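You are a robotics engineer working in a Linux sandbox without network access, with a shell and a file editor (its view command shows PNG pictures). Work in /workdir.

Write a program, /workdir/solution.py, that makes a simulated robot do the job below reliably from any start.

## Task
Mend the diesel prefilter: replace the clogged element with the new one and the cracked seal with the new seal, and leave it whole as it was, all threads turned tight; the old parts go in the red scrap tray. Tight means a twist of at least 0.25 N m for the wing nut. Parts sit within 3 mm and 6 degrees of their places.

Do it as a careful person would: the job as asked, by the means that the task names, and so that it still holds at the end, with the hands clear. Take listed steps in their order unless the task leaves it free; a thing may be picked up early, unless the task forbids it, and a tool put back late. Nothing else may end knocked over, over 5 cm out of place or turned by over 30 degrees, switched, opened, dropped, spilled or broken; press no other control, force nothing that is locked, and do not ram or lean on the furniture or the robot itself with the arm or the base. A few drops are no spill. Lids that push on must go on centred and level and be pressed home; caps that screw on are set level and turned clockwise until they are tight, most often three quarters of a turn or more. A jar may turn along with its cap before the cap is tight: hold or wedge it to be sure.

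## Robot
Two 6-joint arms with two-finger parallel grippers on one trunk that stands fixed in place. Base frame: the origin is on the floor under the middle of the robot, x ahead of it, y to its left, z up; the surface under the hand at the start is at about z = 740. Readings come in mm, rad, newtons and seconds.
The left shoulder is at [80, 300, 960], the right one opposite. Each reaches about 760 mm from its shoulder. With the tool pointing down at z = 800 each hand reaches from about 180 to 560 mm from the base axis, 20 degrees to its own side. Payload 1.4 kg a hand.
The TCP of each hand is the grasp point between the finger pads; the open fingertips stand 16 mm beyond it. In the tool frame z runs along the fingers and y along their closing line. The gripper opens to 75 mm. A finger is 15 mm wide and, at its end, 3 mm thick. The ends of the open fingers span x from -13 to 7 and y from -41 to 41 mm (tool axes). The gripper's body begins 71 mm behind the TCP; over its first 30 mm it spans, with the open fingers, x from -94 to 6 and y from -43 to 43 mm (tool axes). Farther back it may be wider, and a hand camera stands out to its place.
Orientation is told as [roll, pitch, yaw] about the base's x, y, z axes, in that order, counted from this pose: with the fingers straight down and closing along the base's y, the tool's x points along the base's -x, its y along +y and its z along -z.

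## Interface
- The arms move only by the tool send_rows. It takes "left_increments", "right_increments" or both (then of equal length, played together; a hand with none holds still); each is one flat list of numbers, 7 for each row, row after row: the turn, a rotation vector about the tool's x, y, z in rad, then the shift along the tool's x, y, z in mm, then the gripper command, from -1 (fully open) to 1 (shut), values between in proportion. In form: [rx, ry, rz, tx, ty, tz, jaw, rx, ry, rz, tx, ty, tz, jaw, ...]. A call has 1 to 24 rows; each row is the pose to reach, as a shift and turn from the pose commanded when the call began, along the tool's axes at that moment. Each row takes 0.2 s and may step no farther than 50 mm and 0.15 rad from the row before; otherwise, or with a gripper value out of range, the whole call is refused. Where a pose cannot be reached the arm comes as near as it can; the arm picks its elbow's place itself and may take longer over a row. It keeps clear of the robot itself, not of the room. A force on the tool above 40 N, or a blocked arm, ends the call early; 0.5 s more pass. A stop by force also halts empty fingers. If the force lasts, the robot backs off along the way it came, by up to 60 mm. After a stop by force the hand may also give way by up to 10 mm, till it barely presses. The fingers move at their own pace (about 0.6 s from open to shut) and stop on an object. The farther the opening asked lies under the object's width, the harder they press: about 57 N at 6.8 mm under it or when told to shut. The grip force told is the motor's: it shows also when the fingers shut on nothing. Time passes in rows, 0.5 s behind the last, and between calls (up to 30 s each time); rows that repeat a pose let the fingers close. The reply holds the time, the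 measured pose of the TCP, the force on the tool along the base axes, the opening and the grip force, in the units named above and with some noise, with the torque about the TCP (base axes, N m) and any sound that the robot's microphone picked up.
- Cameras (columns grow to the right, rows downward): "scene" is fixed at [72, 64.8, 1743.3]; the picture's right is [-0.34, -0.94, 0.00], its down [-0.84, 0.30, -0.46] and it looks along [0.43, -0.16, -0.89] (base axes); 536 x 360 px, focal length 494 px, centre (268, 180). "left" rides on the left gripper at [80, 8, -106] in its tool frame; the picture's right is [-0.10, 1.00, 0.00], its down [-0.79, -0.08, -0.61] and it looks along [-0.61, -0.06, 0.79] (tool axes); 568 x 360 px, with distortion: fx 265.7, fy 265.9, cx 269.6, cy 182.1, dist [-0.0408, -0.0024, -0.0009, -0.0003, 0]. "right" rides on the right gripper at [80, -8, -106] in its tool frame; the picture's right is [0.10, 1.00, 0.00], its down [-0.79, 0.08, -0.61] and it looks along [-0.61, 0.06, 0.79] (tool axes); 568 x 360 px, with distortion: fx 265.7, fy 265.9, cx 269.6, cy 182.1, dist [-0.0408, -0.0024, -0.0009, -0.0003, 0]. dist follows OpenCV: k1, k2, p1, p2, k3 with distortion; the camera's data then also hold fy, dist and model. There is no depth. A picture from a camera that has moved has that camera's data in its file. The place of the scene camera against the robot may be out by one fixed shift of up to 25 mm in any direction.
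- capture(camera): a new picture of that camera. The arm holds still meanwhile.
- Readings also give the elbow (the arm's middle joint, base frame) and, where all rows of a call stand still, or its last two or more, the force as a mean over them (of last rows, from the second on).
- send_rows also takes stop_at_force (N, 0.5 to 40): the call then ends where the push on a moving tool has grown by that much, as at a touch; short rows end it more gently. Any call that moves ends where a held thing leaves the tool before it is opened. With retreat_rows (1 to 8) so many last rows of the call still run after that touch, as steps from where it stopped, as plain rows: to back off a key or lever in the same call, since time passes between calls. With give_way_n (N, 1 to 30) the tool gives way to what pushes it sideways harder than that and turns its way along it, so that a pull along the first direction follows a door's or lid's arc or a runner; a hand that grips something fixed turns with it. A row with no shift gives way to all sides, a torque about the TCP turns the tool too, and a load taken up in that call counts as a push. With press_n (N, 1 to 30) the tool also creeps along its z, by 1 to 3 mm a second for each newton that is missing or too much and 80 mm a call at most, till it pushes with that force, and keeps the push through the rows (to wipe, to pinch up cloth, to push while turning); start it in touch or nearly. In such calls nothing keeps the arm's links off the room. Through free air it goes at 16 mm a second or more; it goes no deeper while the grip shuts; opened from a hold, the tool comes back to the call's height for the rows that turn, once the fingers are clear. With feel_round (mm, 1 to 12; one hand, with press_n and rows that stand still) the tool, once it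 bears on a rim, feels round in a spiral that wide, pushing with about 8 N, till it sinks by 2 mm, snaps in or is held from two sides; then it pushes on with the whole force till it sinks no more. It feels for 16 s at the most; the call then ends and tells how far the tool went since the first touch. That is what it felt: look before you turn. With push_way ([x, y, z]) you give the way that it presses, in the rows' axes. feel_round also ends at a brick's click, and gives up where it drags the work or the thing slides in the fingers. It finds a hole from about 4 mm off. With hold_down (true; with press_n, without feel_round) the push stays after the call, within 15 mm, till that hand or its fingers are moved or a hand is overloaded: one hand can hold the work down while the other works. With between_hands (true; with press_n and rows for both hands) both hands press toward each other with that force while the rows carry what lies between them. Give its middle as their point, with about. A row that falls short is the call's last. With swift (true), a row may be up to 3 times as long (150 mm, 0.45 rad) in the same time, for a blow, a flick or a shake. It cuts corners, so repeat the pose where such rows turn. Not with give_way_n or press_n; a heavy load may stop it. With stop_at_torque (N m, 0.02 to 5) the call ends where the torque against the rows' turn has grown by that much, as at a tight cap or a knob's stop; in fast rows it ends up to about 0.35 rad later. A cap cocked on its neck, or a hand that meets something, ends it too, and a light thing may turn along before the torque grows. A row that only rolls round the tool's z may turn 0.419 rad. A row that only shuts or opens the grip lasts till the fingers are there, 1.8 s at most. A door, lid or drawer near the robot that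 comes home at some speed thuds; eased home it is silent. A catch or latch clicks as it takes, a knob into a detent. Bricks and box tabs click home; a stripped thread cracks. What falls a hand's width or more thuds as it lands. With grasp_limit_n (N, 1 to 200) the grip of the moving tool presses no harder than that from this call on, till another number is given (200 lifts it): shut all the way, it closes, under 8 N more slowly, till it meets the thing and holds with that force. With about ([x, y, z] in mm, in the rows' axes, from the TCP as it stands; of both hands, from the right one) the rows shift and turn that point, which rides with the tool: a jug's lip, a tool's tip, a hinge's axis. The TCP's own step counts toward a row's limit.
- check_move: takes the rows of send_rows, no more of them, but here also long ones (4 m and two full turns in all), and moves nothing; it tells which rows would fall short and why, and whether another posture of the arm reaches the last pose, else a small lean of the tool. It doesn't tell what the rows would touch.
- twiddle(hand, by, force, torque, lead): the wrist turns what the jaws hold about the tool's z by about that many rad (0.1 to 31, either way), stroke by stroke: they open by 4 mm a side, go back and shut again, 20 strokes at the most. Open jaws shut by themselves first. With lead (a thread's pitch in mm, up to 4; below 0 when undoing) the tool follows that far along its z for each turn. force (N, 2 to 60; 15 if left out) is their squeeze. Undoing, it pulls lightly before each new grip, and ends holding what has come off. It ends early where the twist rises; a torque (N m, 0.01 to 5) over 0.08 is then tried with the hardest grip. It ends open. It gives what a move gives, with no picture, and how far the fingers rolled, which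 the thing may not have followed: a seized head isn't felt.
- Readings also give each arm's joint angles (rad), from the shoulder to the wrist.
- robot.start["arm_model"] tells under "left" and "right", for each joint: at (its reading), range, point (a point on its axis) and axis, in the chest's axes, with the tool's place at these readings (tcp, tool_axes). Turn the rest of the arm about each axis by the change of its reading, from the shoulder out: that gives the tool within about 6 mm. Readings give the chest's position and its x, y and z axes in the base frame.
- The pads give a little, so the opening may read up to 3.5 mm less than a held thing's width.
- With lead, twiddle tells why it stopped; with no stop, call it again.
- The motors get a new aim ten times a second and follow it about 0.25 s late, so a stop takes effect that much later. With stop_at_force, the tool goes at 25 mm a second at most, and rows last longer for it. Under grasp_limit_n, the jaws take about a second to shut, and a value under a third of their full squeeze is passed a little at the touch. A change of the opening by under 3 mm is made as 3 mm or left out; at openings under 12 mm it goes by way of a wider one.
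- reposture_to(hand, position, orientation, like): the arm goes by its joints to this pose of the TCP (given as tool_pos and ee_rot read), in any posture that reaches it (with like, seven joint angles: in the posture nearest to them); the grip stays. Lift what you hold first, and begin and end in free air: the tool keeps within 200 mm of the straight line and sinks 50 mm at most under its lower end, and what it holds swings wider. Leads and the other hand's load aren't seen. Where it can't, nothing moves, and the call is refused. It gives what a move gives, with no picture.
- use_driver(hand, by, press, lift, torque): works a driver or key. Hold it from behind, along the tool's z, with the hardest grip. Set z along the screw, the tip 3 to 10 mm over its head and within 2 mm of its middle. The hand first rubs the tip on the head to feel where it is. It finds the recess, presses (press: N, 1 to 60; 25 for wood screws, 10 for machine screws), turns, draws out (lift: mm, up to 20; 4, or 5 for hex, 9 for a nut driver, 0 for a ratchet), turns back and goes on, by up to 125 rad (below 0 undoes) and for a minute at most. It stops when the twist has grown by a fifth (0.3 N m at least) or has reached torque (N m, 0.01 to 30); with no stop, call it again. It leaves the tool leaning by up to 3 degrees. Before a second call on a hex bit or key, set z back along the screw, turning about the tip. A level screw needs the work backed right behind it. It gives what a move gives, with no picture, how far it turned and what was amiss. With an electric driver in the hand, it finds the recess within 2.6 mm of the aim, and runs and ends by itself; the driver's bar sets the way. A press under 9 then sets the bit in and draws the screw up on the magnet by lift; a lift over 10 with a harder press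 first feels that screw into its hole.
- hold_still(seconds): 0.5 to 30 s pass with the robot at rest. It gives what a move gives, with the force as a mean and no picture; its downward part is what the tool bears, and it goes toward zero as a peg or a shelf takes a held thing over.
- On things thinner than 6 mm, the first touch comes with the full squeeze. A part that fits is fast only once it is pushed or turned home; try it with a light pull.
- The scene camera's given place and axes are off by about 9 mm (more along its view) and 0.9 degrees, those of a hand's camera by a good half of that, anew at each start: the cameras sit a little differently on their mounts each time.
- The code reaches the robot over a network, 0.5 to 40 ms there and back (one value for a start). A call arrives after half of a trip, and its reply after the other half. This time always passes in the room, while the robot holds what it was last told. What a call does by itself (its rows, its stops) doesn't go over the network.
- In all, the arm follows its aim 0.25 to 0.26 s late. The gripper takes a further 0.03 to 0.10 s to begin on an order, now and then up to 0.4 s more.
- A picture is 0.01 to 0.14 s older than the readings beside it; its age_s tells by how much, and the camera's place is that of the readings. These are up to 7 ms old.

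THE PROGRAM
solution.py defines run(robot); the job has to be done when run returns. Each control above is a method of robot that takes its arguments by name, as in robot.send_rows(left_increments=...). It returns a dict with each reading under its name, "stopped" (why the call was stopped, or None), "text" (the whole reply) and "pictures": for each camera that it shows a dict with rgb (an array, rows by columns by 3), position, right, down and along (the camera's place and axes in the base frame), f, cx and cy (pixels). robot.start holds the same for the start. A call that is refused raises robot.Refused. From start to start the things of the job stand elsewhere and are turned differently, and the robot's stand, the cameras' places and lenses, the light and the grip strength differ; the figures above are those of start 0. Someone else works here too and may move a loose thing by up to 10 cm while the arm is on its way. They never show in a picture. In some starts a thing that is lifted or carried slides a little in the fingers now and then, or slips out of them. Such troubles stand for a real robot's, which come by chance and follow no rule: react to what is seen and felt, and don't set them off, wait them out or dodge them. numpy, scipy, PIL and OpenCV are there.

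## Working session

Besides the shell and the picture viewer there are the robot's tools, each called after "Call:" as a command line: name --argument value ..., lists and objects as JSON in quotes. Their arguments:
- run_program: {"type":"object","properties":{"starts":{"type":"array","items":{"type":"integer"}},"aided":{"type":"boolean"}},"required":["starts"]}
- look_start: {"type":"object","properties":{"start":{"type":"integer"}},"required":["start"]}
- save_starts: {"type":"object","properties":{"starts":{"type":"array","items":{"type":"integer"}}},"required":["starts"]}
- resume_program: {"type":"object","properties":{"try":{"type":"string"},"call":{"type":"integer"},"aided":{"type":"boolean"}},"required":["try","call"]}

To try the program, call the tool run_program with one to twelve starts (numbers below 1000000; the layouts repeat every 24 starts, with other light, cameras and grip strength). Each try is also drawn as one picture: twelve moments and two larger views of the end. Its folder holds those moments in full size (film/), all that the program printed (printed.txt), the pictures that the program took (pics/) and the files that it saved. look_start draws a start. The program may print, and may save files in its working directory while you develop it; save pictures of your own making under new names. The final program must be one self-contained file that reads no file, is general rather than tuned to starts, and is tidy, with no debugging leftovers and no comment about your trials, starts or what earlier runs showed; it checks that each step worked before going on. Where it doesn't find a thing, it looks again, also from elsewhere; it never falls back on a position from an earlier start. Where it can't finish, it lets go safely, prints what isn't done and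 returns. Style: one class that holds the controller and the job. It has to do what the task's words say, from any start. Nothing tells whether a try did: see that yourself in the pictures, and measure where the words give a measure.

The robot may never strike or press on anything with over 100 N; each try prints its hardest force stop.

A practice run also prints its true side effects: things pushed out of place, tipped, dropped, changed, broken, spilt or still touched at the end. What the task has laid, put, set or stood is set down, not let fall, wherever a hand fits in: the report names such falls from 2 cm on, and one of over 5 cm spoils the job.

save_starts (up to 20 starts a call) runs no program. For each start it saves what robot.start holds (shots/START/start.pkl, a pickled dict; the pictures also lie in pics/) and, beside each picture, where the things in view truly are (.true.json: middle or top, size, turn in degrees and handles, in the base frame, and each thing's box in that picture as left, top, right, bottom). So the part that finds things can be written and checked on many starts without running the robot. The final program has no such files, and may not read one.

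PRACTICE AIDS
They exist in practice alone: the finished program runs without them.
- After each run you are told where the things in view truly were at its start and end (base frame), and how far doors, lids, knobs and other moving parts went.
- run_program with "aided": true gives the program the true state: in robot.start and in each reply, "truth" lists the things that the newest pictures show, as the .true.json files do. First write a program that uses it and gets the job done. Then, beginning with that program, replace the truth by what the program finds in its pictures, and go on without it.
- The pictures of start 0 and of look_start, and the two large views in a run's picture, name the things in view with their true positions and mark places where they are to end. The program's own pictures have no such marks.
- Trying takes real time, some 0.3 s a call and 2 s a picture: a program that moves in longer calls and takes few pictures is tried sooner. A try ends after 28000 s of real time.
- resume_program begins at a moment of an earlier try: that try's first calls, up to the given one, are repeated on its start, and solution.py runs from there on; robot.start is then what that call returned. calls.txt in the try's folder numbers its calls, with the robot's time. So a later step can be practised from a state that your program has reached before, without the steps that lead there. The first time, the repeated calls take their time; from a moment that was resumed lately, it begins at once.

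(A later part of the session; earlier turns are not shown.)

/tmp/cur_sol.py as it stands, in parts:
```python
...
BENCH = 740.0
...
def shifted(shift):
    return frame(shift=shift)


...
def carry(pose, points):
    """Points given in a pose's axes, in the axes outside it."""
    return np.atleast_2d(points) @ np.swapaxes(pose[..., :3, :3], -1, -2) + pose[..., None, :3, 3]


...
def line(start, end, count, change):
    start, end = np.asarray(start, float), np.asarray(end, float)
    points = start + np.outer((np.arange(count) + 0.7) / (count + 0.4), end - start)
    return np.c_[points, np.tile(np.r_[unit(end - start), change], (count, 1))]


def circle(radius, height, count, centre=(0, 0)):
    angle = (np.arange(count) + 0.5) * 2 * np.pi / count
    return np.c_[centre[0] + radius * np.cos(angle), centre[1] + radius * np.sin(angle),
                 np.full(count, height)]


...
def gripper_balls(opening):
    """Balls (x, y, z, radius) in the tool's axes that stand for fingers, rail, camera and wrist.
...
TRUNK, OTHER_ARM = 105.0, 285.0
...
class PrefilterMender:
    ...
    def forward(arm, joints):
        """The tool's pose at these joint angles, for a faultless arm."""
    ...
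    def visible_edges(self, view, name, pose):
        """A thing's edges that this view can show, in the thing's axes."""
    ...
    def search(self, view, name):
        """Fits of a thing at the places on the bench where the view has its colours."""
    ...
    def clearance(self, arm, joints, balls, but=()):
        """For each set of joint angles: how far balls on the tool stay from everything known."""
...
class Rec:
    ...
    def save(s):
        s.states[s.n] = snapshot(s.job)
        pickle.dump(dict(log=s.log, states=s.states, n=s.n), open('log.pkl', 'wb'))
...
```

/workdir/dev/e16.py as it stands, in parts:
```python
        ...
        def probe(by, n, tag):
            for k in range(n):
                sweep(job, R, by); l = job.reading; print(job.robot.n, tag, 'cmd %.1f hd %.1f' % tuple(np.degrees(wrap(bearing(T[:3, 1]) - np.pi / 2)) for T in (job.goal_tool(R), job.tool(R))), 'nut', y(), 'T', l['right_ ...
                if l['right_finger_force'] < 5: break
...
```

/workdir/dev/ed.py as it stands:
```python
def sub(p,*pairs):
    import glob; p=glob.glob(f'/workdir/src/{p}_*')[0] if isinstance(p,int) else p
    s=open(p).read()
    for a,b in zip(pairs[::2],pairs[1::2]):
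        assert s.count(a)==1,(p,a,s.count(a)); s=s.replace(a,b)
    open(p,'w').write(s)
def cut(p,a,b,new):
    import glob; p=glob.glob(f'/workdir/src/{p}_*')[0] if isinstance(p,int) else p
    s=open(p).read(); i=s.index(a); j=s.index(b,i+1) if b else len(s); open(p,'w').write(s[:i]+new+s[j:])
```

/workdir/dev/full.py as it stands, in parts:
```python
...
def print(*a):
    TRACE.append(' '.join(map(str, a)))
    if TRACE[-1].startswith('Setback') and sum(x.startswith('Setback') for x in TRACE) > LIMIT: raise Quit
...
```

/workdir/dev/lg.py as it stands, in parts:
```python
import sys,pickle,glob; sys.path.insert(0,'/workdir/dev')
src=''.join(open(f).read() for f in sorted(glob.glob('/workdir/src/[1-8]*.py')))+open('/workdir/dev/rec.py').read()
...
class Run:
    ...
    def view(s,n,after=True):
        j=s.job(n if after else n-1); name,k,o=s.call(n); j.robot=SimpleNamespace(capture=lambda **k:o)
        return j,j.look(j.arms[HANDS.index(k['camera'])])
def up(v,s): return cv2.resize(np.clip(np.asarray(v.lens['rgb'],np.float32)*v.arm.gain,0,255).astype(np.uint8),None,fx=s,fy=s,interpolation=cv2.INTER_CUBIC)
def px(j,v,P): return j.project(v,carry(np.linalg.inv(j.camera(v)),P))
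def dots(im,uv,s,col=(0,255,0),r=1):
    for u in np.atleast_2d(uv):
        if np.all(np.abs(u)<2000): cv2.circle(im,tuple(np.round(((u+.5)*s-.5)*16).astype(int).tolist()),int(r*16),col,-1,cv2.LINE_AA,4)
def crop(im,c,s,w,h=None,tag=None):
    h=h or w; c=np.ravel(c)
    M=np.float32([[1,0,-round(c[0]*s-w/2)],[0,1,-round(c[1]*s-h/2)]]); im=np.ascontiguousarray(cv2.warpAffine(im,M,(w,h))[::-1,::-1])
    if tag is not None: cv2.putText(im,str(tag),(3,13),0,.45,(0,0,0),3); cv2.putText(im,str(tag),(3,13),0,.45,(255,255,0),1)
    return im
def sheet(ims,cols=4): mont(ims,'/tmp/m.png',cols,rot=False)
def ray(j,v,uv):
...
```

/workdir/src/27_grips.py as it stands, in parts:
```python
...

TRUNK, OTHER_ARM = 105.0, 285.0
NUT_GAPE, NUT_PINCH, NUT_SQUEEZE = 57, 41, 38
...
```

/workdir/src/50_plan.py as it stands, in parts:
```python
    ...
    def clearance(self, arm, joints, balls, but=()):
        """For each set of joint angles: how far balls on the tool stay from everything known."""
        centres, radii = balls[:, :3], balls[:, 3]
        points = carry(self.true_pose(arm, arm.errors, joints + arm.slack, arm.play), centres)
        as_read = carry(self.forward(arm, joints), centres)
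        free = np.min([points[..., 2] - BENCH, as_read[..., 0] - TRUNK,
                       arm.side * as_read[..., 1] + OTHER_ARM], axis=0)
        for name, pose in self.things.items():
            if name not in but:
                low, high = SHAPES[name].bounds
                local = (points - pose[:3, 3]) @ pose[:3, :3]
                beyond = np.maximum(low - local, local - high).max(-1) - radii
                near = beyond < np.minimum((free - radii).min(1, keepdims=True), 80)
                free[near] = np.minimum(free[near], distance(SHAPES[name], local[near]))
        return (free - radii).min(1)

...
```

```bash
cd /workdir && cat dev/rec.py && python3 -c "
import pickle
P=pickle.load(open('runs/042_start16/probe.pkl','rb'))
import collections,re
for p in P[:3]: print(p[0],len(p[1]),p[2][:700]); print()
c=collections.Counter()
for p in P:
    for m in re.findall(r'row \d+: ([^;)]*)',p[2])[:1]: c[m]+=1
print(c)
"
```

```text
# ---- development only
import pickle, time, copy, traceback, os
np.set_printoptions(precision=2, suppress=True, linewidth=170)
import copyreg; copyreg.pickle(Grip, lambda g: (SimpleNamespace, (), dict(vars(g))))
class Rec:
    def __init__(s, robot):
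        s.r = robot; s.start = robot.start; s.Refused = robot.Refused; s.log = [('start', {}, robot.start)]; s.n = 0; s.truth = {}; s.job = None; s.states = {}
        s.take(robot.start)
    def take(s, o):
        for t in o.get('truth') or []: s.truth[t['name']] = t
    def __getattr__(s, name):
        def f(**k):
            if s.job is not None: s.states[s.n] = snapshot(s.job)
            o = getattr(s.r, name)(**k); s.n += 1; s.log.append((name, k, o)); s.take(o); return o
        return f
    def save(s):
        s.states[s.n] = snapshot(s.job)
        pickle.dump(dict(log=s.log, states=s.states, n=s.n), open('log.pkl', 'wb'))
def snapshot(job):
    d = {k: copy.copy(v) for k, v in vars(job).items() if k not in ('robot', 'reading', 'arms', 'random')}
    d['arms'] = [SimpleNamespace(**{k: copy.copy(v) if isinstance(v, (list, dict)) else v for k, v in vars(a).items()}) for a in job.arms]
    d.pop('_f', 0)
    d['reading'] = job.reading; d['random'] = copy.deepcopy(job.random)
    return d
def restore(state, robot, cls=None):
    job = object.__new__(cls or PrefilterMender); vars(job).update(copy.deepcopy(state)); job.robot = robot
    for v in getattr(job, 'surveys', []): v.arm = job.arms[HANDS.index(v.arm.name)]
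    return job
def begin(robot, run=None, call=None, cls=None):
    rec = Rec(robot)
    if run:
        D = pickle.load(open(f'/workdir/runs/{run}/log.pkl', 'rb')); job = restore(D['states'][call], rec, cls); rec.n = call
        for c in D['log'][:len(D['log']) - (D['n'] - call)]: rec.take(c[2])
    else: job = (cls or PrefilterMender)(rec)
    rec.job = job
    return job
def show(job, arm, tag=''):
    l = job.reading; h = arm.name; T = job.tool(arm); rel = T[:3, 3] - (job.things['head'][:3, 3] if 'head' in job.things else 0)
    extra = [x for x in l['text'].split('\n') if not x.startswith(('left_', 'right_', 'chest', 'left joints', 'right joints', 'clock', 'stopped', 'stops so'))]
    lag = job.goal_tool(arm)[:3, 3] - T[:3, 3]
    print(job.robot.n, tag, f"t={l['clock']}", 'rel', rel.round(1), 'lag', lag.round(1), 'hd %.0f' % np.degrees(wrap(bearing(T[:3, 1]) - np.pi / 2)), 'F', l[h + '_force'], 'Tz', l[h + '_wrist_torque'][2], 'open', l[h + '_opening'], l[h + '_finger_force'], (l['stopped'] or '')[:110], extra or '')
def tr(job, *names):
    for n in names:
        t = job.robot.truth.get(n)
        if t: print('     ', n, t['centre'], 'yaw', t['yaw'], 'tilt', t['tilt'], t['foot_top_z'], t['size'])
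right 24 right hand would fall short: row 18, 19, 20, 21, 22, 23, 24 (row 18: the arm would meet the robot's body; short by 4.0 mm and 0.0 rad; no clear posture reaches the last pose from here)

left 24 left hand would fall short: row 20, 21, 22, 23, 24 (row 20: the arm would meet the robot's body; short by 8.0 mm and 0.0 rad; no clear posture reaches the last pose from here; it does with the tool turned by [-0.506, 0.035, -0.122] rad about the base axes)

right 24 right hand would fall short: row 22, 23, 24 (row 22: the arm would meet the robot's body; short by 5.0 mm and 0.0 rad; no clear posture reaches the last pose from here; it does with the tool turned by [-0.087, 0.524, -0.017] rad about the base axes)

Counter({"the arm would meet the robot's body": 435, 'joint 6 at its end (1 is at the shoulder': 2, 'the arm would meet the other arm': 1})
```

```bash
cd /workdir && cat > /tmp/p1.py <<'E'
import sys; sys.path.insert(0,'/workdir/dev')
from lg import *
import re
P=pickle.load(open('runs/042_start16/probe.pkl','rb'))
B=gripper_balls(75)
R=[];F=[]
for name,poses,text in P:
    m=re.search(r"\(row (\d+): the arm would meet the robot's body; short by ([\d.]+) mm and ([\d.]+) rad",text)
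    if m:
        n=int(m[1])-1
        if n<1: continue
        T=shifted(float(m[2])*X)@poses[n]; p=carry(T,B[:,:3]); i=(p[:,0]-np.maximum(B[:,3],0)).argmin()
        R.append([*T[:3,3],p[i,0]-max(B[i,3],0),p[i,1],p[i,2],*B[i],float(m[2]),float(m[3]),name=='left'])
    elif 'short' not in text:
        T=poses[-1]; p=carry(T,B[:,:3]); i=(p[:,0]-np.maximum(B[:,3],0)).argmin(); F.append([p[i,0]-max(B[i,3],0),p[i,1],p[i,2]])
R=np.array(R);F=np.array(F)
np.save('/tmp/R.npy',R)
W=1200;H=520
im=np.full((H*2,W,3),255,np.uint8)
def col(v): return tuple(int(c) for c in cv2.applyColorMap(np.uint8([[np.clip((v-40)/140*255,0,255)]]),cv2.COLORMAP_JET)[0,0])
for r in R: cv2.circle(im,(int(600+r[4]),int((1250-r[5]))),5,col(r[3]),-1)
for r in F: cv2.drawMarker(im,(int(600+r[1]),int((1250-r[2]))),col(r[0]),cv2.MARKER_CROSS,7)
for r in R:
    k=(255,0,0) if r[6]>60 else (0,160,0) if r[8]<-100 else (0,0,255) if r[8]<-50 else (0,0,0)
    cv2.circle(im,(int(600+r[4]),int(2*H-r[3]*2.3)),3,k,-1)
for x in range(0,220,20): cv2.putText(im,str(x),(0,int(2*H-x*2.3)),0,.4,(0,0,0)); cv2.line(im,(30,int(2*H-x*2.3)),(W,int(2*H-x*2.3)),(220,220,220))
cv2.imwrite('/tmp/m.png',im)
print(np.percentile(R[:,10],[0,10,50,90,100]),np.percentile(R[:,11],[0,50,90,100]))
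E
python3 /tmp/p1.py
```

```text
[ 3.  4.  9. 13. 15.] [0. 0. 0. 0.]
```

View /tmp/m.png

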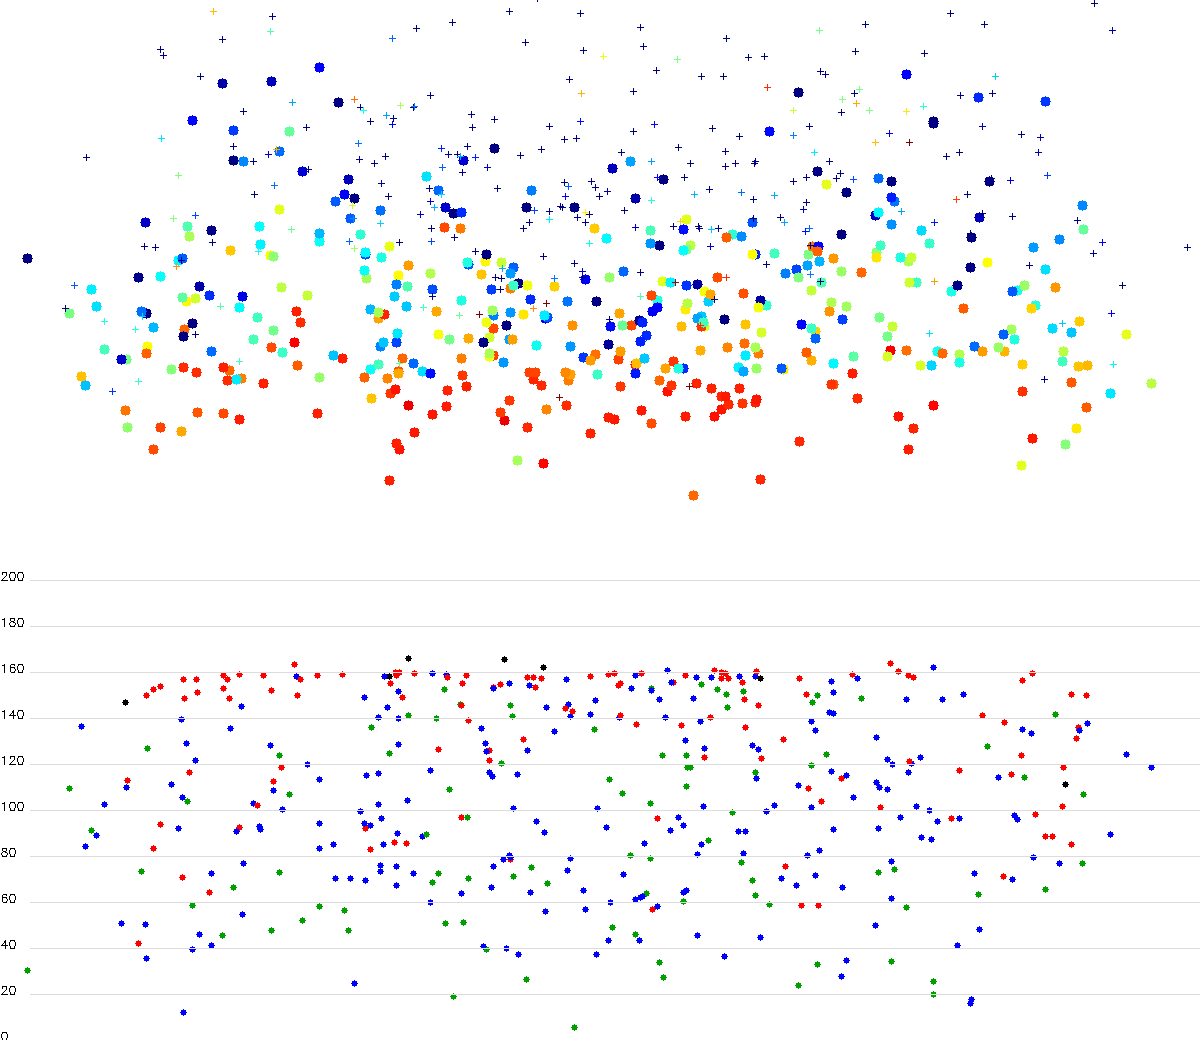

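```bash
cd /workdir && cat > /tmp/p2.py <<'E'
import sys; sys.path.insert(0,'/workdir/dev')
from lg import *
import re
P=pickle.load(open('runs/042_start16/probe.pkl','rb'))
B=gripper_balls(75); B[:,3]=np.maximum(B[:,3],0)
H=[];F=[]
for name,poses,text in P:
    m=re.search(r"\(row (\d+): the arm would meet the robot's body; short by ([\d.]+) mm and ([\d.]+) rad",text)
    if m:
        n=int(m[1])-1
        if n<1: continue
        H.append(shifted(float(m[2])*X)@poses[n])
    elif 'short' not in text: F.append(poses[-1])
H=np.array(H);F=np.array(F)
def dbox(T,x,z,y=450):
    p=carry(T,B[:,:3]); e=np.stack([p[...,0]-x,np.abs(p[...,1])-y,p[...,2]-z]); return (np.linalg.norm(np.maximum(e,0),axis=0)+np.minimum(e.max(0),0)-B[:,3])
for z in (860,870,880,890,900):
    d=dbox(H,150,z).min(1); f=dbox(F,150,z).min(1)
    print(z,np.percentile(d,[0,5,25,50,75,85,90,95,100]).round(0),np.sort(f)[:6].round(0))
D=dbox(H,150,880); d=D.min(1)
for T,dd,Dd in zip(H,d,D):
    if dd>22:
        p=carry(T,B[:,:3]); 
        s=np.hypot(p[:,0]-60,np.abs(p[:,1])-300)-B[:,3]; i=s.argmin(); k=Dd.argmin()
        print(T[:3,3].round(),'beam',dd.round(),B[k].round(),'| shoulder',s[i].round(),p[i].round(),B[i].round())
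E
python3 /tmp/p2.py
```

```text
860 [-35.  -4.   5.  10.  16.  29.  45.  71. 139.] [-38. -12.  -7.  -4.  -2.  -2.]
870 [-35. -10.   2.   8.  14.  21.  35.  62. 129.] [-38. -12. -10. -10.  -9.  -8.]
880 [-35. -18.  -2.   6.  11.  17.  27.  53. 119.] [-38. -18. -18. -18. -17. -17.]
890 [-40. -28.  -6.   3.   9.  15.  22.  45. 109.] [-38. -27. -27. -26. -25. -24.]
900 [-50. -36. -10.   1.   9.  13.  16.  36.  99.] [-38. -37. -36. -35. -34. -33.]
[ 226. -301.  914.] beam 57.0 [  5. -43.   1.   0.] | shoulder 38.0 [ 114. -280. 1009.] [  85.  -14. -120.   20.]
[ 271. -218.  952.] beam 54.0 [  85.  -14. -120.   20.] | shoulder 47.0 [ 152. -310. 1118.] [ -45.    0. -220.   45.]
[166. 294. 962.] beam 63.0 [  5. -40.  16.   0.] | shoulder 18.0 [ 118.  324. 1180.] [ -45.    0. -220.   45.]
[155. -97. 951.] beam 30.0 [ 5. 40. 16.  0.] | shoulder 75.0 [  85. -209. 1017.] [  85.   14. -120.   20.]
[195. 291. 816.] beam 35.0 [  5. -40.  16.   0.] | shoulder 61.0 [136. 273. 951.] [  85.   14. -120.   20.]
[195. 313. 965.] beam 70.0 [ 5. 40. 16.  0.] | shoulder 6.0 [  70.  276. 1034.] [  85.   14. -120.   20.]
[198. 302. 925.] beam 25.0 [ -6. -39.  16.   0.] | shoulder 56.0 [ 116.  295. 1002.] [ -7. -68. -90.   0.]
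[ 175. -181. 1027.] beam 113.0 [  5. -40.  16.   0.] | shoulder 19.0 [  52. -262. 1030.] [  85.  -14. -120.   20.]
[173. 198. 950.] beam 31.0 [ 5. 40. 16.  0.] | shoulder 37.0 [  82.  262. 1020.] [  45.   10. -123.    7.]
[153. 251. 948.] beam 48.0 [ 5. 40. 16.  0.] | shoulder 34.0 [  55.  246. 1058.] [  85.   14. -120.   20.]
[188. 301. 913.] beam 26.0 [  5. -41.  12.   0.] | shoulder 11.0 [ 107.  331. 1120.] [ -45.    0. -220.   45.]
[ 187. -318.  922.] beam 39.0 [ 5. 38. 12.  0.] | shoulder 52.0 [  89. -234.  995.] [  85.  -14. -120.   20.]
[196. 416. 948.] beam 61.0 [ 5. 40. 16.  0.] | shoulder 33.0 [ 108.  322. 1020.] [  85.   14. -120.   20.]
[204. 263. 806.] beam 24.0 [  7. -68. -55.   0.] | shoulder 52.0 [130. 280. 932.] [  85.  -14. -120.   20.]
[202. 327. 945.] beam 47.0 [ 5. 42.  7.  0.] | shoulder -10.0 [  71.  334. 1127.] [ -45.    0. -220.   45.]
[ 193. -203.  962.] beam 70.0 [  5. -40.  16.   0.] | shoulder 19.0 [  98. -288. 1036.] [  85.  -14. -120.   20.]
[184. 193. 942.] beam 51.0 [ 5. 38. 16.  0.] | shoulder 36.0 [ 112.  279. 1038.] [  85.  -14. -120.   20.]
[210. 291. 864.] beam 50.0 [ 5. 40. 16.  0.] | shoulder 61.0 [140. 312. 992.] [  85.   14. -120.   20.]
[ 212.  201. 1002.] beam 116.0 [  85.   14. -120.   20.] | shoulder 18.0 [  98.  292. 1025.] [  85.  -14. -120.   20.]
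[ 208. -402.  924.] beam 41.0 [-6. 39. 16.  0.] | shoulder 61.0 [ 119. -318.  962.] [-94.  68. -55.   0.]
[167. 230. 958.] beam 50.0 [ -6. -39.  16.   0.] | shoulder 36.0 [  85.  275. 1022.] [  7. -68. -90.   0.]
[181. 381. 978.] beam 67.0 [  5. -40.  16.   0.] | shoulder -17.0 [  68.  273. 1140.] [ -45.    0. -220.   45.]
[ 170. -197.  933.] beam 25.0 [  5. -40.  16.   0.] | shoulder 35.0 [ 126. -256. 1145.] [ -45.    0. -220.   45.]
[186. 347. 940.] beam 48.0 [  5. -40.  16.   0.] | shoulder -12.0 [  65.  333. 1128.] [ -45.    0. -220.   45.]
[189. 250. 943.] beam 46.0 [ -6. -39.  16.   0.] | shoulder 56.0 [ 105.  266. 1021.] [-25. -68. -90.   0.]
[176. 300. 939.] beam 41.0 [ 5. 40. 16.  0.] | shoulder 3.0 [  82.  291. 1052.] [  85.   14. -120.   20.]
[193. 201. 909.] beam 42.0 [  5. -38.  16.   0.] | shoulder 44.0 [121. 317. 968.] [  85.  -14. -120.   20.]
[191. 313. 955.] beam 57.0 [  5. -40.  16.   0.] | shoulder 36.0 [  93.  314. 1012.] [  7. -68. -90.   0.]
[ 168. -369.  956.] beam 47.0 [  5. -40.  16.   0.] | shoulder 38.0 [  90. -378. 1167.] [ -45.    0. -220.   45.]
[162. 366. 916.] beam 23.0 [  5. -38.  16.   0.] | shoulder 58.0 [109. 332. 979.] [-15. -68. -55.   0.]
[ 192. -476.  974.] beam 53.0 [  85.  -14. -120.   20.] | shoulder 27.0 [  33. -367. 1089.] [ -45.    0. -220.   45.]
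[ 211. -286.  974.] beam 71.0 [-94. -68. -55.   0.] | shoulder 48.0 [ 106. -314. 1014.] [-25. -68. -90.   0.]
[193. 411. 942.] beam 34.0 [ 5. 40. 16.  0.] | shoulder 32.0 [  97.  336. 1026.] [  85.   14. -120.   20.]
[ 165. -301.  970.] beam 71.0 [ 5. 40. 16.  0.] | shoulder 48.0 [  97. -357. 1089.] [  85.   14. -120.   20.]
[ 196. -251.  929.] beam 44.0 [ 5. 40. 16.  0.] | shoulder 24.0 [  97. -277. 1035.] [  85.  -14. -120.   20.]
[176. 373. 955.] beam 62.0 [ -6. -38.  16.   0.] | shoulder 43.0 [ 102.  292. 1006.] [-83. -68. -55.   0.]
[267. 343. 889.] beam 23.0 [  7.  68. -90.   0.] | shoulder 61.0 [132. 337. 949.] [  85.   14. -120.   20.]
[230. 194. 919.] beam 72.0 [  5. -43.   1.   0.] | shoulder 54.0 [111. 246. 989.] [  85.   14. -120.   20.]
[ 245. -288. 1009.] beam 119.0 [  85.   14. -120.   20.] | shoulder 2.0 [ 103. -280. 1183.] [ -45.    0. -220.   45.]
[ 188. -266.  981.] beam 68.0 [ 5. 40. 16.  0.] | shoulder -0.0 [  37. -261. 1147.] [ -45.    0. -220.   45.]
[ 215. -417.  934.] beam 58.0 [  5. -40.  16.   0.] | shoulder 45.0 [ 111. -339. 1005.] [  85.  -14. -120.   20.]
[179. 348. 948.] beam 54.0 [ -6. -38.  16.   0.] | shoulder 55.0 [114. 295. 995.] [-38. -68. -55.   0.]
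[ 236. -153.  968.] beam 71.0 [  85.  -14. -120.   20.] | shoulder 51.0 [ 154. -283. 1132.] [ -45.    0. -220.   45.]
[ 193. -335.  968.] beam 57.0 [ 5. 40. 16.  0.] | shoulder -2.0 [  93. -328. 1168.] [ -45.    0. -220.   45.]
[ 217. -259.  907.] beam 28.0 [-32. -42. -14.   0.] | shoulder 16.0 [ 118. -321. 1099.] [ -45.    0. -220.   45.]
[ 170. -360.  933.] beam 36.0 [  5. -40.  16.   0.] | shoulder 55.0 [ 110. -322. 1021.] [  7. -68. -90.   0.]
[ 211. -411.  923.] beam 33.0 [  5. -43.   1.   0.] | shoulder 39.0 [ 111. -367. 1119.] [ -45.    0. -220.   45.]
[182. 246. 975.] beam 63.0 [  5. -40.  16.   0.] | shoulder -2.0 [ 102.  306. 1176.] [ -45.    0. -220.   45.]
[ 235. -283.  950.] beam 81.0 [  5. -43.   1.   0.] | shoulder 27.0 [ 103. -280. 1016.] [  85.  -14. -120.   20.]
[ 173. -324.  929.] beam 41.0 [ 5. 38. 16.  0.] | shoulder 58.0 [ 112. -326.  993.] [  7.  68. -55.   0.]
[ 177. -405.  938.] beam 26.0 [ 5. 40. 16.  0.] | shoulder 15.0 [ 104. -340. 1140.] [ -45.    0. -220.   45.]
```

```bash
cd /workdir && cat >> /tmp/p2.py <<'E'
print('-----')
for zt in (850,860,870):
  D=dbox(H,150,zt); d=D.min(1); print(zt)
  p=carry(H,B[:,:3]); s=(np.hypot(p[...,0]-60,np.abs(p[...,1])-300)-B[:,3]).min(1); xm=(p[...,0]-B[:,3]).min(1)
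  ok=(s>65)&(xm>80)
  kind=np.where(B[:,0]>60,0,np.where(B[:,2]<-100,1,np.where(B[:,2]<-50,2,3)))[D.argmin(1)]
  for k in range(4):
    if (ok&(kind==k)).any(): print(' ',k,(ok&(kind==k)).sum(),np.percentile(d[ok&(kind==k)],[0,10,50,90,97,100]).round())
D=dbox(H,150,860); d=D.min(1)
for T,dd,Dd,o,x in zip(H,d,D,ok,xm):
    if o and dd>17: print(T[:3,3].round(),dd.round(),B[Dd.argmin()].round(),carry(T,B[Dd.argmin(),:3]).round(),'cam',Dd[-2:].min().round(),'xm',x.round())
E
python3 /tmp/p2.py | sed -n '/-----/,$p'
```

```text
-----
850
  0 46 [-35.  -5.   7.  11.  12.  12.]
  1 4 [-14. -10.  -1.  -1.  -1.  -1.]
  2 115 [-26.   2.   9.  13.  15.  21.]
  3 90 [-25.   8.  16.  18.  21.  23.]
860
  0 53 [-35.  -5.   3.   9.  12.  16.]
  1 4 [-14. -12.  -7.  -5.  -5.  -5.]
  2 119 [-26.   1.   7.  11.  13.  14.]
  3 79 [-25.   7.  15.  17.  18.  19.]
870
  0 60 [-35. -11.   1.   8.  10.  12.]
  1 4 [-14. -14. -12.  -8.  -7.  -7.]
  2 126 [-26.  -1.   6.  11.  12.  15.]
  3 65 [-25.   4.  14.  17.  17.  18.]
[ 217. -211.  839.] 18.0 [-39.  43. -22.   0.] [[ 165. -195.  869.]] cam 89.0 xm 126.0
[ 209. -158.  791.] 17.0 [-6. 39. 16.  0.] [[ 167. -165.  795.]] cam 112.0 xm 153.0
[212. 359. 804.] 19.0 [-54.  46. -38.   0.] [[167. 382. 867.]] cam 135.0 xm 138.0
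[ 189. -246.  834.] 18.0 [ 5. 40. 16.  0.] [[ 168. -212.  816.]] cam 91.0 xm 115.0
[219. -11. 837.] 18.0 [-39. -43. -22.   0.] [[168. -37. 862.]] cam 92.0 xm 131.0
[221. 113. 827.] 19.0 [-54. -46. -38.   0.] [[167.  70. 869.]] cam 118.0 xm 137.0
[ 178. -355.  829.] 17.0 [  5. -40.  16.   0.] [[ 167. -387.  801.]] cam 73.0 xm 105.0
[ 210. -167.  823.] 17.0 [ 5. 40. 16.  0.] [[ 167. -175.  821.]] cam 108.0 xm 153.0
[210. 211. 843.] 17.0 [-25. -41.  -6.   0.] [[167. 199. 861.]] cam 113.0 xm 136.0
```

```bash
cd /workdir && python3 - <<'E'
import sys; sys.path.insert(0,'dev')
from ed import *
sub(50,'''        as_read = carry(self.forward(arm, joints), centres)
        free = np.min([points[..., 2] - BENCH, as_read[..., 0] - TRUNK,
                       arm.side * as_read[..., 1] + OTHER_ARM], axis=0)
''','''        x, y, z = np.moveaxis(carry(self.forward(arm, joints), centres), -1, 0)
        from_body = np.min([np.hypot(np.maximum(x - BEAM_FRONT, 0), np.maximum(z - BEAM_TOP, 0)) - 20,
                            np.hypot(x - arm.shoulder[0], y - arm.shoulder[1]) - 68, x - MAST,
                            arm.side * y + OTHER_ARM], axis=0) - np.maximum(radii, 0)
        free = np.minimum(points[..., 2] - BENCH, 3 * from_body + radii)
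''')
sub(27,"TRUNK, OTHER_ARM = 105.0, 285.0","BEAM_FRONT, BEAM_TOP, MAST, OTHER_ARM = 150.0, 865.0, 80.0, 285.0")
E
dev/dryall 1; cat runs/041_start121/trace.txt | cut -c1-170
```

```text
0 536s 277 bowl:r3/3 coll:r2/5 olde:r4/6 olds:r1/10 news:r3/5 newe:r3/3 coll:r2/3 bowl:r3/2 nut:r2/3
1 552s 286 bowl:r3/5 coll:r2/5 olde:r4/5 olds:l3/9 news:r1/5 newe:r3/3 coll:r2/3 bowl:r3/2 nut:r2/3
2 535s 279 bowl:l3/4 coll:l2/5 olde:l3/5 olds:l1/10 news:l3/5 newe:l3/3 coll:l2/3 bowl:l3/2 nut:l2/3
3 547s 282 bowl:r3/4 coll:r2/5 olde:r3/5 olds:l3/9 news:r3/5 ROOM-0.02@transfer/bring_over/travel newe:r3/3 coll:r2/3 bowl:r3/2 nut:r2/3
4 547s 284 bowl:r2/4 coll:r2/4 olde:r3/5 olds:r1/10 news:r3/6 newe:r3/3 coll:r2/3 bowl:r2/2 nut:r2/3
5 543s 282 bowl:r3/4 coll:r2/4 olde:r3/6 olds:r1/10 news:r3/6 newe:r3/3 coll:r2/3 bowl:r3/2 nut:r2/3
6 546s 280 bowl:r3/4 coll:r2/5 olde:r4/5 olds:r1/9 news:l3/7 newe:r3/3 coll:r2/3 bowl:r3/2 nut:r2/3
7 539s 280 bowl:r3/3 coll:r2/4 olde:r3/6 olds:r1/10 news:l1/6 newe:r3/3 coll:r2/3 bowl:r3/2 nut:r2/3
8 545s 284 bowl:r3/3 coll:r2/5 olde:r4/6 olds:l3/9 news:l1/7 newe:r3/3 coll:r2/3 bowl:r3/2 nut:r2/3
9 550s 284 bowl:r3/4 coll:r2/5 olde:l4/5 olds:l3/10 news:r3/7 ROOM-0.02@transfer/bring_over/travel newe:r3/3 coll:r2/3 bowl:r3/2 nut:r2/3
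10 533s 278 bowl:r3/4 coll:r2/5 olde:r3/5 olds:r1/9 news:r3/5 newe:r3/3 coll:r2/3 bowl:r2/2 nut:r2/3
11 535s 277 bowl:r3/3 coll:r2/5 olde:r4/6 olds:r1/10 news:r3/5 newe:r3/3 coll:r2/3 bowl:r3/2 nut:r2/3
12 537s 279 bowl:r2/4 coll:r2/5 olde:r4/5 olds:r1/10 news:r1/5 newe:r3/3 coll:r2/3 bowl:r2/2 nut:r2/3
13 554s 285 bowl:l3/8 coll:l2/6 olde:l3/6 olds:l1/10 news:l1/5 newe:r4/5 coll:l2/3 bowl:l3/2 nut:l2/3
14 554s 283 bowl:l3/5 coll:l2/5 olde:l3/5 olds:l1/10 news:r3/6 newe:l3/5 coll:l2/3 bowl:l3/2 nut:l2/3
15 544s 280 bowl:l3/7 coll:l2/6 olde:l3/6 olds:l1/10 news:l3/5 newe:l3/3 coll:l2/3 bowl:l3/2 nut:l2/3
16 552s 286 bowl:r3/5 coll:r2/5 olde:r3/5 olds:l3/9 news:r3/5 newe:r3/3 coll:r2/3 bowl:r3/2 nut:r2/3
17 554s 282 bowl:l3/4 coll:l2/5 olde:l3/5 olds:l1/10 news:l3/5 newe:r4/4 coll:r3/4 bowl:r4/3 nut:r3/4
18 547s 283 bowl:r3/4 coll:r2/5 olde:r3/5 olds:l3/9 news:r3/7 newe:r3/3 coll:r2/3 bowl:r3/2 nut:r2/3
19 544s 281 bowl:r3/4 coll:r2/5 olde:r3/5 olds:r1/10 news:r3/5 newe:r3/3 coll:r2/3 bowl:r3/2 nut:r2/3
20 537s 280 bowl:l3/6 coll:l2/6 olde:l3/5 olds:l1/10 news:l3/5 newe:l4/3 coll:l2/3 bowl:l3/2 nut:l2/3
21 544s 284 bowl:r3/3 coll:r3/5 olde:r4/6 olds:l3/9 news:r3/6 newe:r3/3 coll:r3/3 bowl:r3/2 nut:r2/3
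22 550s 282 bowl:l3/7 coll:l2/6 olde:l3/6 olds:l1/10 news:r3/8 newe:l3/3 coll:l2/3 bowl:l3/2 nut:l2/3
23 560s 287 bowl:r3/4 coll:r2/5 olde:r4/5 olds:l3/9 news:r1/6 newe:r3/3 coll:r2/3 bowl:r3/2 nut:r2/3
0 t0 == STEP survey
4 t6 head left True shift 12.0
7 t10 head left True shift 17.1
10 t13 head left True shift 2.4
30 t41 head right True shift 35.2
33 t45 head right True shift 3.5
36 t47 head right True shift 1.7
51 t65 spot leaflet True at [262.8  -6.7 136.8] lean 1 err [-3.2 -1.7  4.3] tilt 0
51 t65 spot tray True at [ -0.7 266.6  18.3] lean 1 err [-0.7 -3.4  3.3] tilt 0
51 t65 spot new element True at [  41.8 -108.5   30.7] lean 1 err [-0.2 -0.5  0.7] tilt 0
51 t65 spot new seal True at [  23.4 -251.8    8.2] lean 1 err [ 4.4 -1.8 -6.8] tilt 0
51 t65 == STEP unscrew
54 t74 onstud nut True [0.85 0.89 50] at [  0.6   0.4 158.4] lean 1 err [ 0.6  0.4 -1.1] tilt 0 yawerr -1
72 t114 onstud nut True [0.79 0.70 48] at [  0.2   0.6 161.9] lean 0 err [ 0.2  0.6 -0.6] tilt 0 yawerr 1
91 t157 onstud nut True [0.77 0.67 46] at [  0.1   0.4 164.8] lean 0 err [ 0.1  0.4 -0.7] tilt 0 yawerr 1
102 t183 == STEP transfer nut bench
106 t192 load nut [0.71 0.67 33] change 1.4 1 open 45.1 at [ -45.3 -184.3   57.5] lean 1 err [ 0.7 -2.3 -1. ] tilt 1 yawerr 2
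108 t194 let go nut off [-1.   0.5 -1.8] F [-4.9 -1.7  7.7]
115 t202 measure nut True [0.94 0.81 54] at [ -45.3 -181.8   10.8] lean 0 err [ 0.7 -0.8 -0.7] tilt 0 yawerr 0
115 t202 == STEP transfer bowl bench
118 t205 head right False shift 0.0
118 t205 onstud bowl True [0.81 0.76 63] at [ -0.3  -0.3 103.9] lean 0 err [-0.3 -0.3  1.9] tilt 0
118 t205 PICK bowl right grip 3 cost 4.3
121 t208 head right False shift 0.0
125 t215 picked 54.7
128 t221 load bowl [0.44 0.66 29] change 1.4 1 open 54.7 at [-116.6 -312.3   88.8] lean 2 err [-0.6 -0.3  2.3] tilt 0
131 t224 let go bowl off [0.8 0.8 2.3] F [-3.   0.3  9.2]
138 t233 measure bowl True [0.96 0.87 75] at [-110.6 -314.6   47.3] lean 0 err [ 0.4 -2.6  1.3] tilt 0
138 t233 == STEP transfer collar bench
141 t238 onstud collar True [0.69 0.93 62] at [  0.6   0.4 133.1] lean 0 err [0.6 0.4 0.6] tilt 0
141 t238 PICK collar right grip 2 cost 4.9
148 t247 picked 23.0
151 t252 load collar [0.32 0.92 44] change 1.2 0 open 23.0 at [-127.4  134.7   51.1] lean 1 err [ 0.6  0.7 -0.4] tilt 0
154 t255 let go collar off [ 1.4 -0.5 -0.5] F [0.5 2.5 2.4]
161 t262 measure collar True [0.89 0.94 72] at [-127.8  138.8    8.6] lean 0 err [-0.8  2.8 -0.9] tilt 0
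161 t262 == STEP transfer old element tray
164 t265 measure tray True [0.88 0.83 49] at [ -4.7 265.6  18.6] lean 0 err [-4.7 -4.4  3.6] tilt 0
167 t270 onstud old element True [0.43 0.93 81] at [ 0.2 -0.  93.1] lean 1 err [ 0.2 -0.   0.1] tilt 0
167 t270 PICK old element right grip 4 cost 5.7
170 t274 head right False shift 0.0
174 t281 picked 39.6
177 t286 load old element [0.13 0.89 51] change 1.8 1 open 39.6 at [ -7.  213.3  79.7] lean 2 err [ 1.  -1.7  1.2] tilt 1
179 t289 let go old element off [-0.   1.4  0.4] F [-2.7 -4.3  2.1]
188 t305 measure tray True [0.66 0.84 46] at [  0.3 272.   17.2] lean 0 err [0.3 2.  2.2] tilt 0
191 t307 measure old element False [0.38 0.20 19] at [ -5.1 215.6  34. ] lean 0 err [-2.1 -1.4  0. ] tilt 0
191 t307 == STEP unseat_old_seal
197 t319 head right True shift 2.0
209 t334 onstud old seal True [0.66 0.61 39] at [ 0.   1.5 59.6] lean 10 err [ 1.   2.5 -4.4] tilt 2
209 t334 == STEP transfer old seal tray
213 t344 measure tray True [0.67 0.91 48] at [  1.2 272.   17.2] lean 0 err [1.2 2.  2.2] tilt 0
216 t348 onstud old seal True [0.57 0.67 28] at [ 3.1 -3.4 57.1] lean 9 err [ 4.1 -2.4 -6.9] tilt 2
216 t348 PICK old seal left grip 3 cost 9.9
225 t361 picked 7.6
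228 t367 load old seal [0.28 0.42 25] change 0.0 0 open 7.6 at [ 21.6 321.9  59.9] lean 0 err [ 0.6 -0.1  0.9] tilt 5
231 t370 let go old seal off [ 1.1 -1.  -0.8] F [-2.4 -0.3  3.2]
238 t379 measure tray True [0.82 0.80 53] at [ -1.  270.4  17. ] lean 1 err [-1.   0.4  2. ] tilt 0
241 t382 measure old seal False [0.60 0.59 47] at [ 21.1 322.   15. ] lean 0 err [-2.9  3.   8. ] tilt 0
241 t382 == STEP fit_new_seal
245 t389 measure new seal True [1.00 1.00 80] at [  20.3 -251.3   14.5] lean 1 err [ 1.3 -1.3 -0.5] tilt 0
245 t389 PICK new seal right grip 1 cost 4.8
248 t394 measure new seal True [0.92 0.90 65] at [  21.3 -249.3   15.3] lean 0 err [2.3 0.7 0.3] tilt 0
253 t400 picked 7.4
256 t406 load new seal [0.83 0.83 49] change 6.3 10 open 7.4 at [ -1.4   3.  179.3] lean 10 err [0.6 1.  0.3] tilt 10
259 t409 load new seal [0.83 0.97 56] change 3.0 1 open 7.4 at [ -1.6  -0.3 179.7] lean 1 err [-0.6 -0.3  1.7] tilt 0
262 t412 load new seal [0.75 0.90 44] change 0.3 0 open 7.4 at [ 1.2 -1.4 74.9] lean 1 err [-0.8 -0.4  1.9] tilt 0
265 t415 let go new seal off [ 2.3 -0.9  1.1] F [-0.3  1.5  0.3]
272 t423 onstud new seal True [0.76 1.00 55] at [ 4.5  1.4 61.4] lean 20 err [ 1.5  0.4 -0.1] tilt 21
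272 t423 PICK new seal right grip 3 cost 5.7
279 t434 picked 8.1
282 t437 load new seal [0.75 0.98 55] change 2.7 5 open 8.1 at [  1.7  -1.6 179.8] lean 5 err [ 0.7  0.4 -0.2] tilt 6
285 t439 load new seal [0.75 0.96 53] change 0.9 1 open 8.1 at [ -0.4  -2.9 177.7] lean 1 err [0.6 0.1 0.7] tilt 1
288 t442 load new seal [0.67 0.85 41] change 0.2 0 open 8.1 at [-1.5 -0.5 74.7] lean 0 err [0.5 0.5 0.7] tilt 0
291 t445 let go new seal off [-1.   0.2  0.1] F [ 0.5 -0.3  2.8]
298 t453 onstud new seal True [0.89 0.94 61] at [ 0.4  1.1 62.5] lean 5 err [ 1.4  1.1 -0.5] tilt 5
329 t502 onstud new seal True [0.60 0.93 50] at [-1.3 -1.1 57.3] lean 1 err [-1.3 -1.1  4.3] tilt 0
329 t502 == STEP transfer new element stud
332 t506 measure new element True [0.70 0.88 84] at [  41.7 -108.4   31.5] lean 1 err [-0.3 -0.4  1.5] tilt 0
332 t506 PICK new element right grip 3 cost 2.9
335 t510 head right False shift 0.0
335 t510 measure new element True [0.67 0.95 92] at [  45.3 -110.7   29. ] lean 2 err [ 3.3 -2.7 -1. ] tilt 0
339 t516 picked 38.6
342 t521 head right False shift 0.0
342 t521 load new element [0.40 0.86 59] change 1.8 1 open 38.6 at [ -1.2   1.1 202.1] lean 1 err [ 3.8  3.1 -0.9] tilt 2
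351 t530 let go new element off [ 4.1  1.9 -0.9] F [ 0.  -0.4  1.1]
358 t537 onstud new element True [0.61 0.82 71] at [-0.2  0.1 93.3] lean 0 err [-0.2  0.1  0.3] tilt 0
358 t537 == STEP transfer collar stud
361 t541 measure collar True [0.88 0.96 74] at [-126.8  138.5    7.8] lean 0 err [ 0.2  2.5 -1.7] tilt 0
361 t541 PICK collar right grip 2 cost 3.1
364 t544 measure collar True [0.86 0.95 72] at [-125.4  138.2    8.2] lean 0 err [ 1.6  2.2 -1.3] tilt 0
369 t551 picked 23.0
372 t556 load collar [0.08 0.77 37] change 0.6 0 open 23.0 at [ -0.5  -0.5 186.4] lean 1 err [ 1.5  1.5 -1.1] tilt 0
375 t560 let go collar off [ 0.7  1.6 -1. ] F [ 1.3 -0.7  2.6]
382 t566 onstud collar True [0.64 0.94 65] at [ -0.6   0.1 134.8] lean 0 err [-0.6 -0.9  2.3] tilt 0
382 t566 == STEP transfer bowl stud
385 t571 measure bowl True [0.97 0.83 71] at [-111.1 -312.7   47. ] lean 1 err [-0.1 -0.7  1. ] tilt 0
385 t571 PICK bowl right grip 3 cost 2.0
388 t576 measure bowl True [0.95 0.92 79] at [-111.2 -312.3   47.4] lean 0 err [-0.2 -0.3  1.4] tilt 0
394 t583 picked 54.7
397 t589 head right False shift 0.0
397 t589 load bowl [0.42 0.80 35] change 0.8 0 open 54.7 at [ -3.4  -2.1 215.6] lean 1 err [ 0.6 -0.1  1.1] tilt 2
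404 t595 settle FAILED [-0.48 -0.19  1.16]
408 t598 load bowl [0.38 0.86 38] change 0.3 0 open 54.7 at [ -0.8  -0.5 124.9] lean 0 err [0.2 0.5 0.4] tilt 1
411 t601 let go bowl off [ 0.5 -0.6  0.7] F [0.6 0.2 4.4]
418 t607 head right False shift 0.0
418 t607 onstud bowl True [0.85 0.82 68] at [ -0.6  -0.5 103.5] lean 0 err [-0.6  0.5  1.5] tilt 0
418 t607 == STEP screw_on
421 t611 measure nut True [0.96 0.78 52] at [ -44.5 -180.6   10.2] lean 0 err [ 1.5  0.4 -1.3] tilt 0 yawerr -0
421 t611 PICK nut right grip 2 cost 3.2
424 t615 measure nut True [0.93 0.78 50] at [ -44.3 -183.5    9.7] lean 0 err [ 1.7 -2.5 -1.8] tilt 0 yawerr 0
428 t620 picked 44.9
431 t626 load nut [0.71 0.94 45] change 0.7 1 open 44.9 at [ -2.3   0.3 183.7] lean 1 err [ 2.7  2.3 -2.8] tilt 0 yawerr 0
438 t632 let go nut off [-1.  -0.7  1.8] F [2.7 1.7 5.5]
440 t634 !!  heard: thud @ let_go/let_go/jaws
445 t638 head right False shift 0.0
445 t638 onstud nut False [-0.22 0.20 11] at [  0.   0. 167.] lean 0 err [171. 104. 158.] tilt 90 yawerr 36
448 t641 onstud nut False [-0.22 0.15 9] at [  0.   0. 167.] lean 0 err [171. 104. 158.] tilt 90 yawerr 36
451 t645 onstud nut False [-0.22 0.21 12] at [  0.   0. 167.] lean 0 err [171. 104. 158.] tilt 90 yawerr 36
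454 t648 head right False shift 0.0
454 t648 onstud nut False [-0.23 0.16 10] at [  0.    0.  159.5] lean 0 err [171.  104.  150.5] tilt 90 yawerr 6
454 t648 spot nut False 
457 t651 spot nut False 
460 t655 spot nut False 
463 t659 spot nut False 
466 t662 spot nut False 
469 t668 spot nut False 
472 t671 spot nut False 
476 t676 spot nut False 
479 t679 spot nut False 
483 t687 spot nut False 
486 t690 spot nut False 
489 t695 head right False shift 0.0
489 t695 spot nut False 
492 t700 head right False shift 0.0
492 t700 spot nut False 
495 t703 spot nut False 
498 t708 spot nut False 
Setback: the nut is nowhere to be seen
501 t711 head right False shift 0.0
501 t711 onstud nut False [-0.21 0.13 8] at [  0.    0.  159.5] lean 0 err [171.  104.  150.5] tilt 90 yawerr 6
501 t711 spot nut False 
504 t714 spot nut False 
507 t718 spot nut False 
510 t722 spot nut False 
513 t725 spot nut False 
516 t731 spot nut False 
519 t734 spot nut False 
523 t739 spot nut False 
526 t742 spot nut False 
531 t751 spot nut False 
534 t754 spot nut False 
537 t759 head right False shift 0.0
537 t759 spot nut False 
540 t764 head right False shift 0.0
540 t764 spot nut False 
543 t767 spot nut False 
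546 t771 spot nut False 
Setback: the nut is nowhere to be seen
549 t774 head right False shift 0.0
549 t774 onstud nut False [-0.24 0.15 8] at [  0.    0.  159.5] lean 0 err [171.  104.  150.5] tilt 90 yawerr 6
549 t774 spot nut False 
552 t778 spot nut False 
555 t780 spot nut False 
558 t784 head right False shift 0.0
558 t784 spot nut False 
561 t787 spot nut False 
564 t793 spot nut False 
567 t797 spot nut False 
571 t801 spot nut False 
574 t805 spot nut False 
578 t813 spot nut False 
581 t816 spot nut False 
584 t820 head right False shift 0.0
584 t820 spot nut False 
587 t825 spot nut False 
590 t828 spot nut False 
593 t832 spot nut False 
Setback: the nut is nowhere to be seen
596 t835 head right False shift 0.0
596 t835 onstud nut False [-0.24 0.19 10] at [  0.    0.  159.5] lean 0 err [171.  104.  150.5] tilt 90 yawerr 6
596 t835 spot nut False 
599 t838 spot nut False 
602 t841 spot nut False 
605 t845 spot nut False 
608 t848 spot nut False 
611 t854 spot nut False 
614 t857 spot nut False 
618 t862 spot nut False 
621 t865 spot nut False 
626 t873 spot nut False 
629 t876 spot nut False 
634 t887 spot nut False 
637 t893 spot nut False 
640 t897 head left False shift 0.0
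640 t897 spot nut False 
643 t902 spot nut False 
Setback: the nut is nowhere to be seen
```

```bash
cd /workdir && cat > dev/v4.py <<'E'
# overlay head edges on given captures: v4.py RUN n n n
import sys; sys.path.insert(0,'/workdir/dev')
from lg import *
R=Run(sys.argv[1]); ims=[]
for n in map(int,sys.argv[2:]):
    j,v=R.view(n); s=1.3; im=up(v,s)
    e=j.visible_edges(v,'head',j.things['head']); dots(im,px(j,v,carry(j.things['head'],e[:,:3])),s)
    ims.append(crop(im,(284,180),s,int(568*s),int(360*s),n))
sheet(ims,2)
E
python3 dev/v4.py 041_start121 118 170 342 372 397 431
```

```text
(no output)
```

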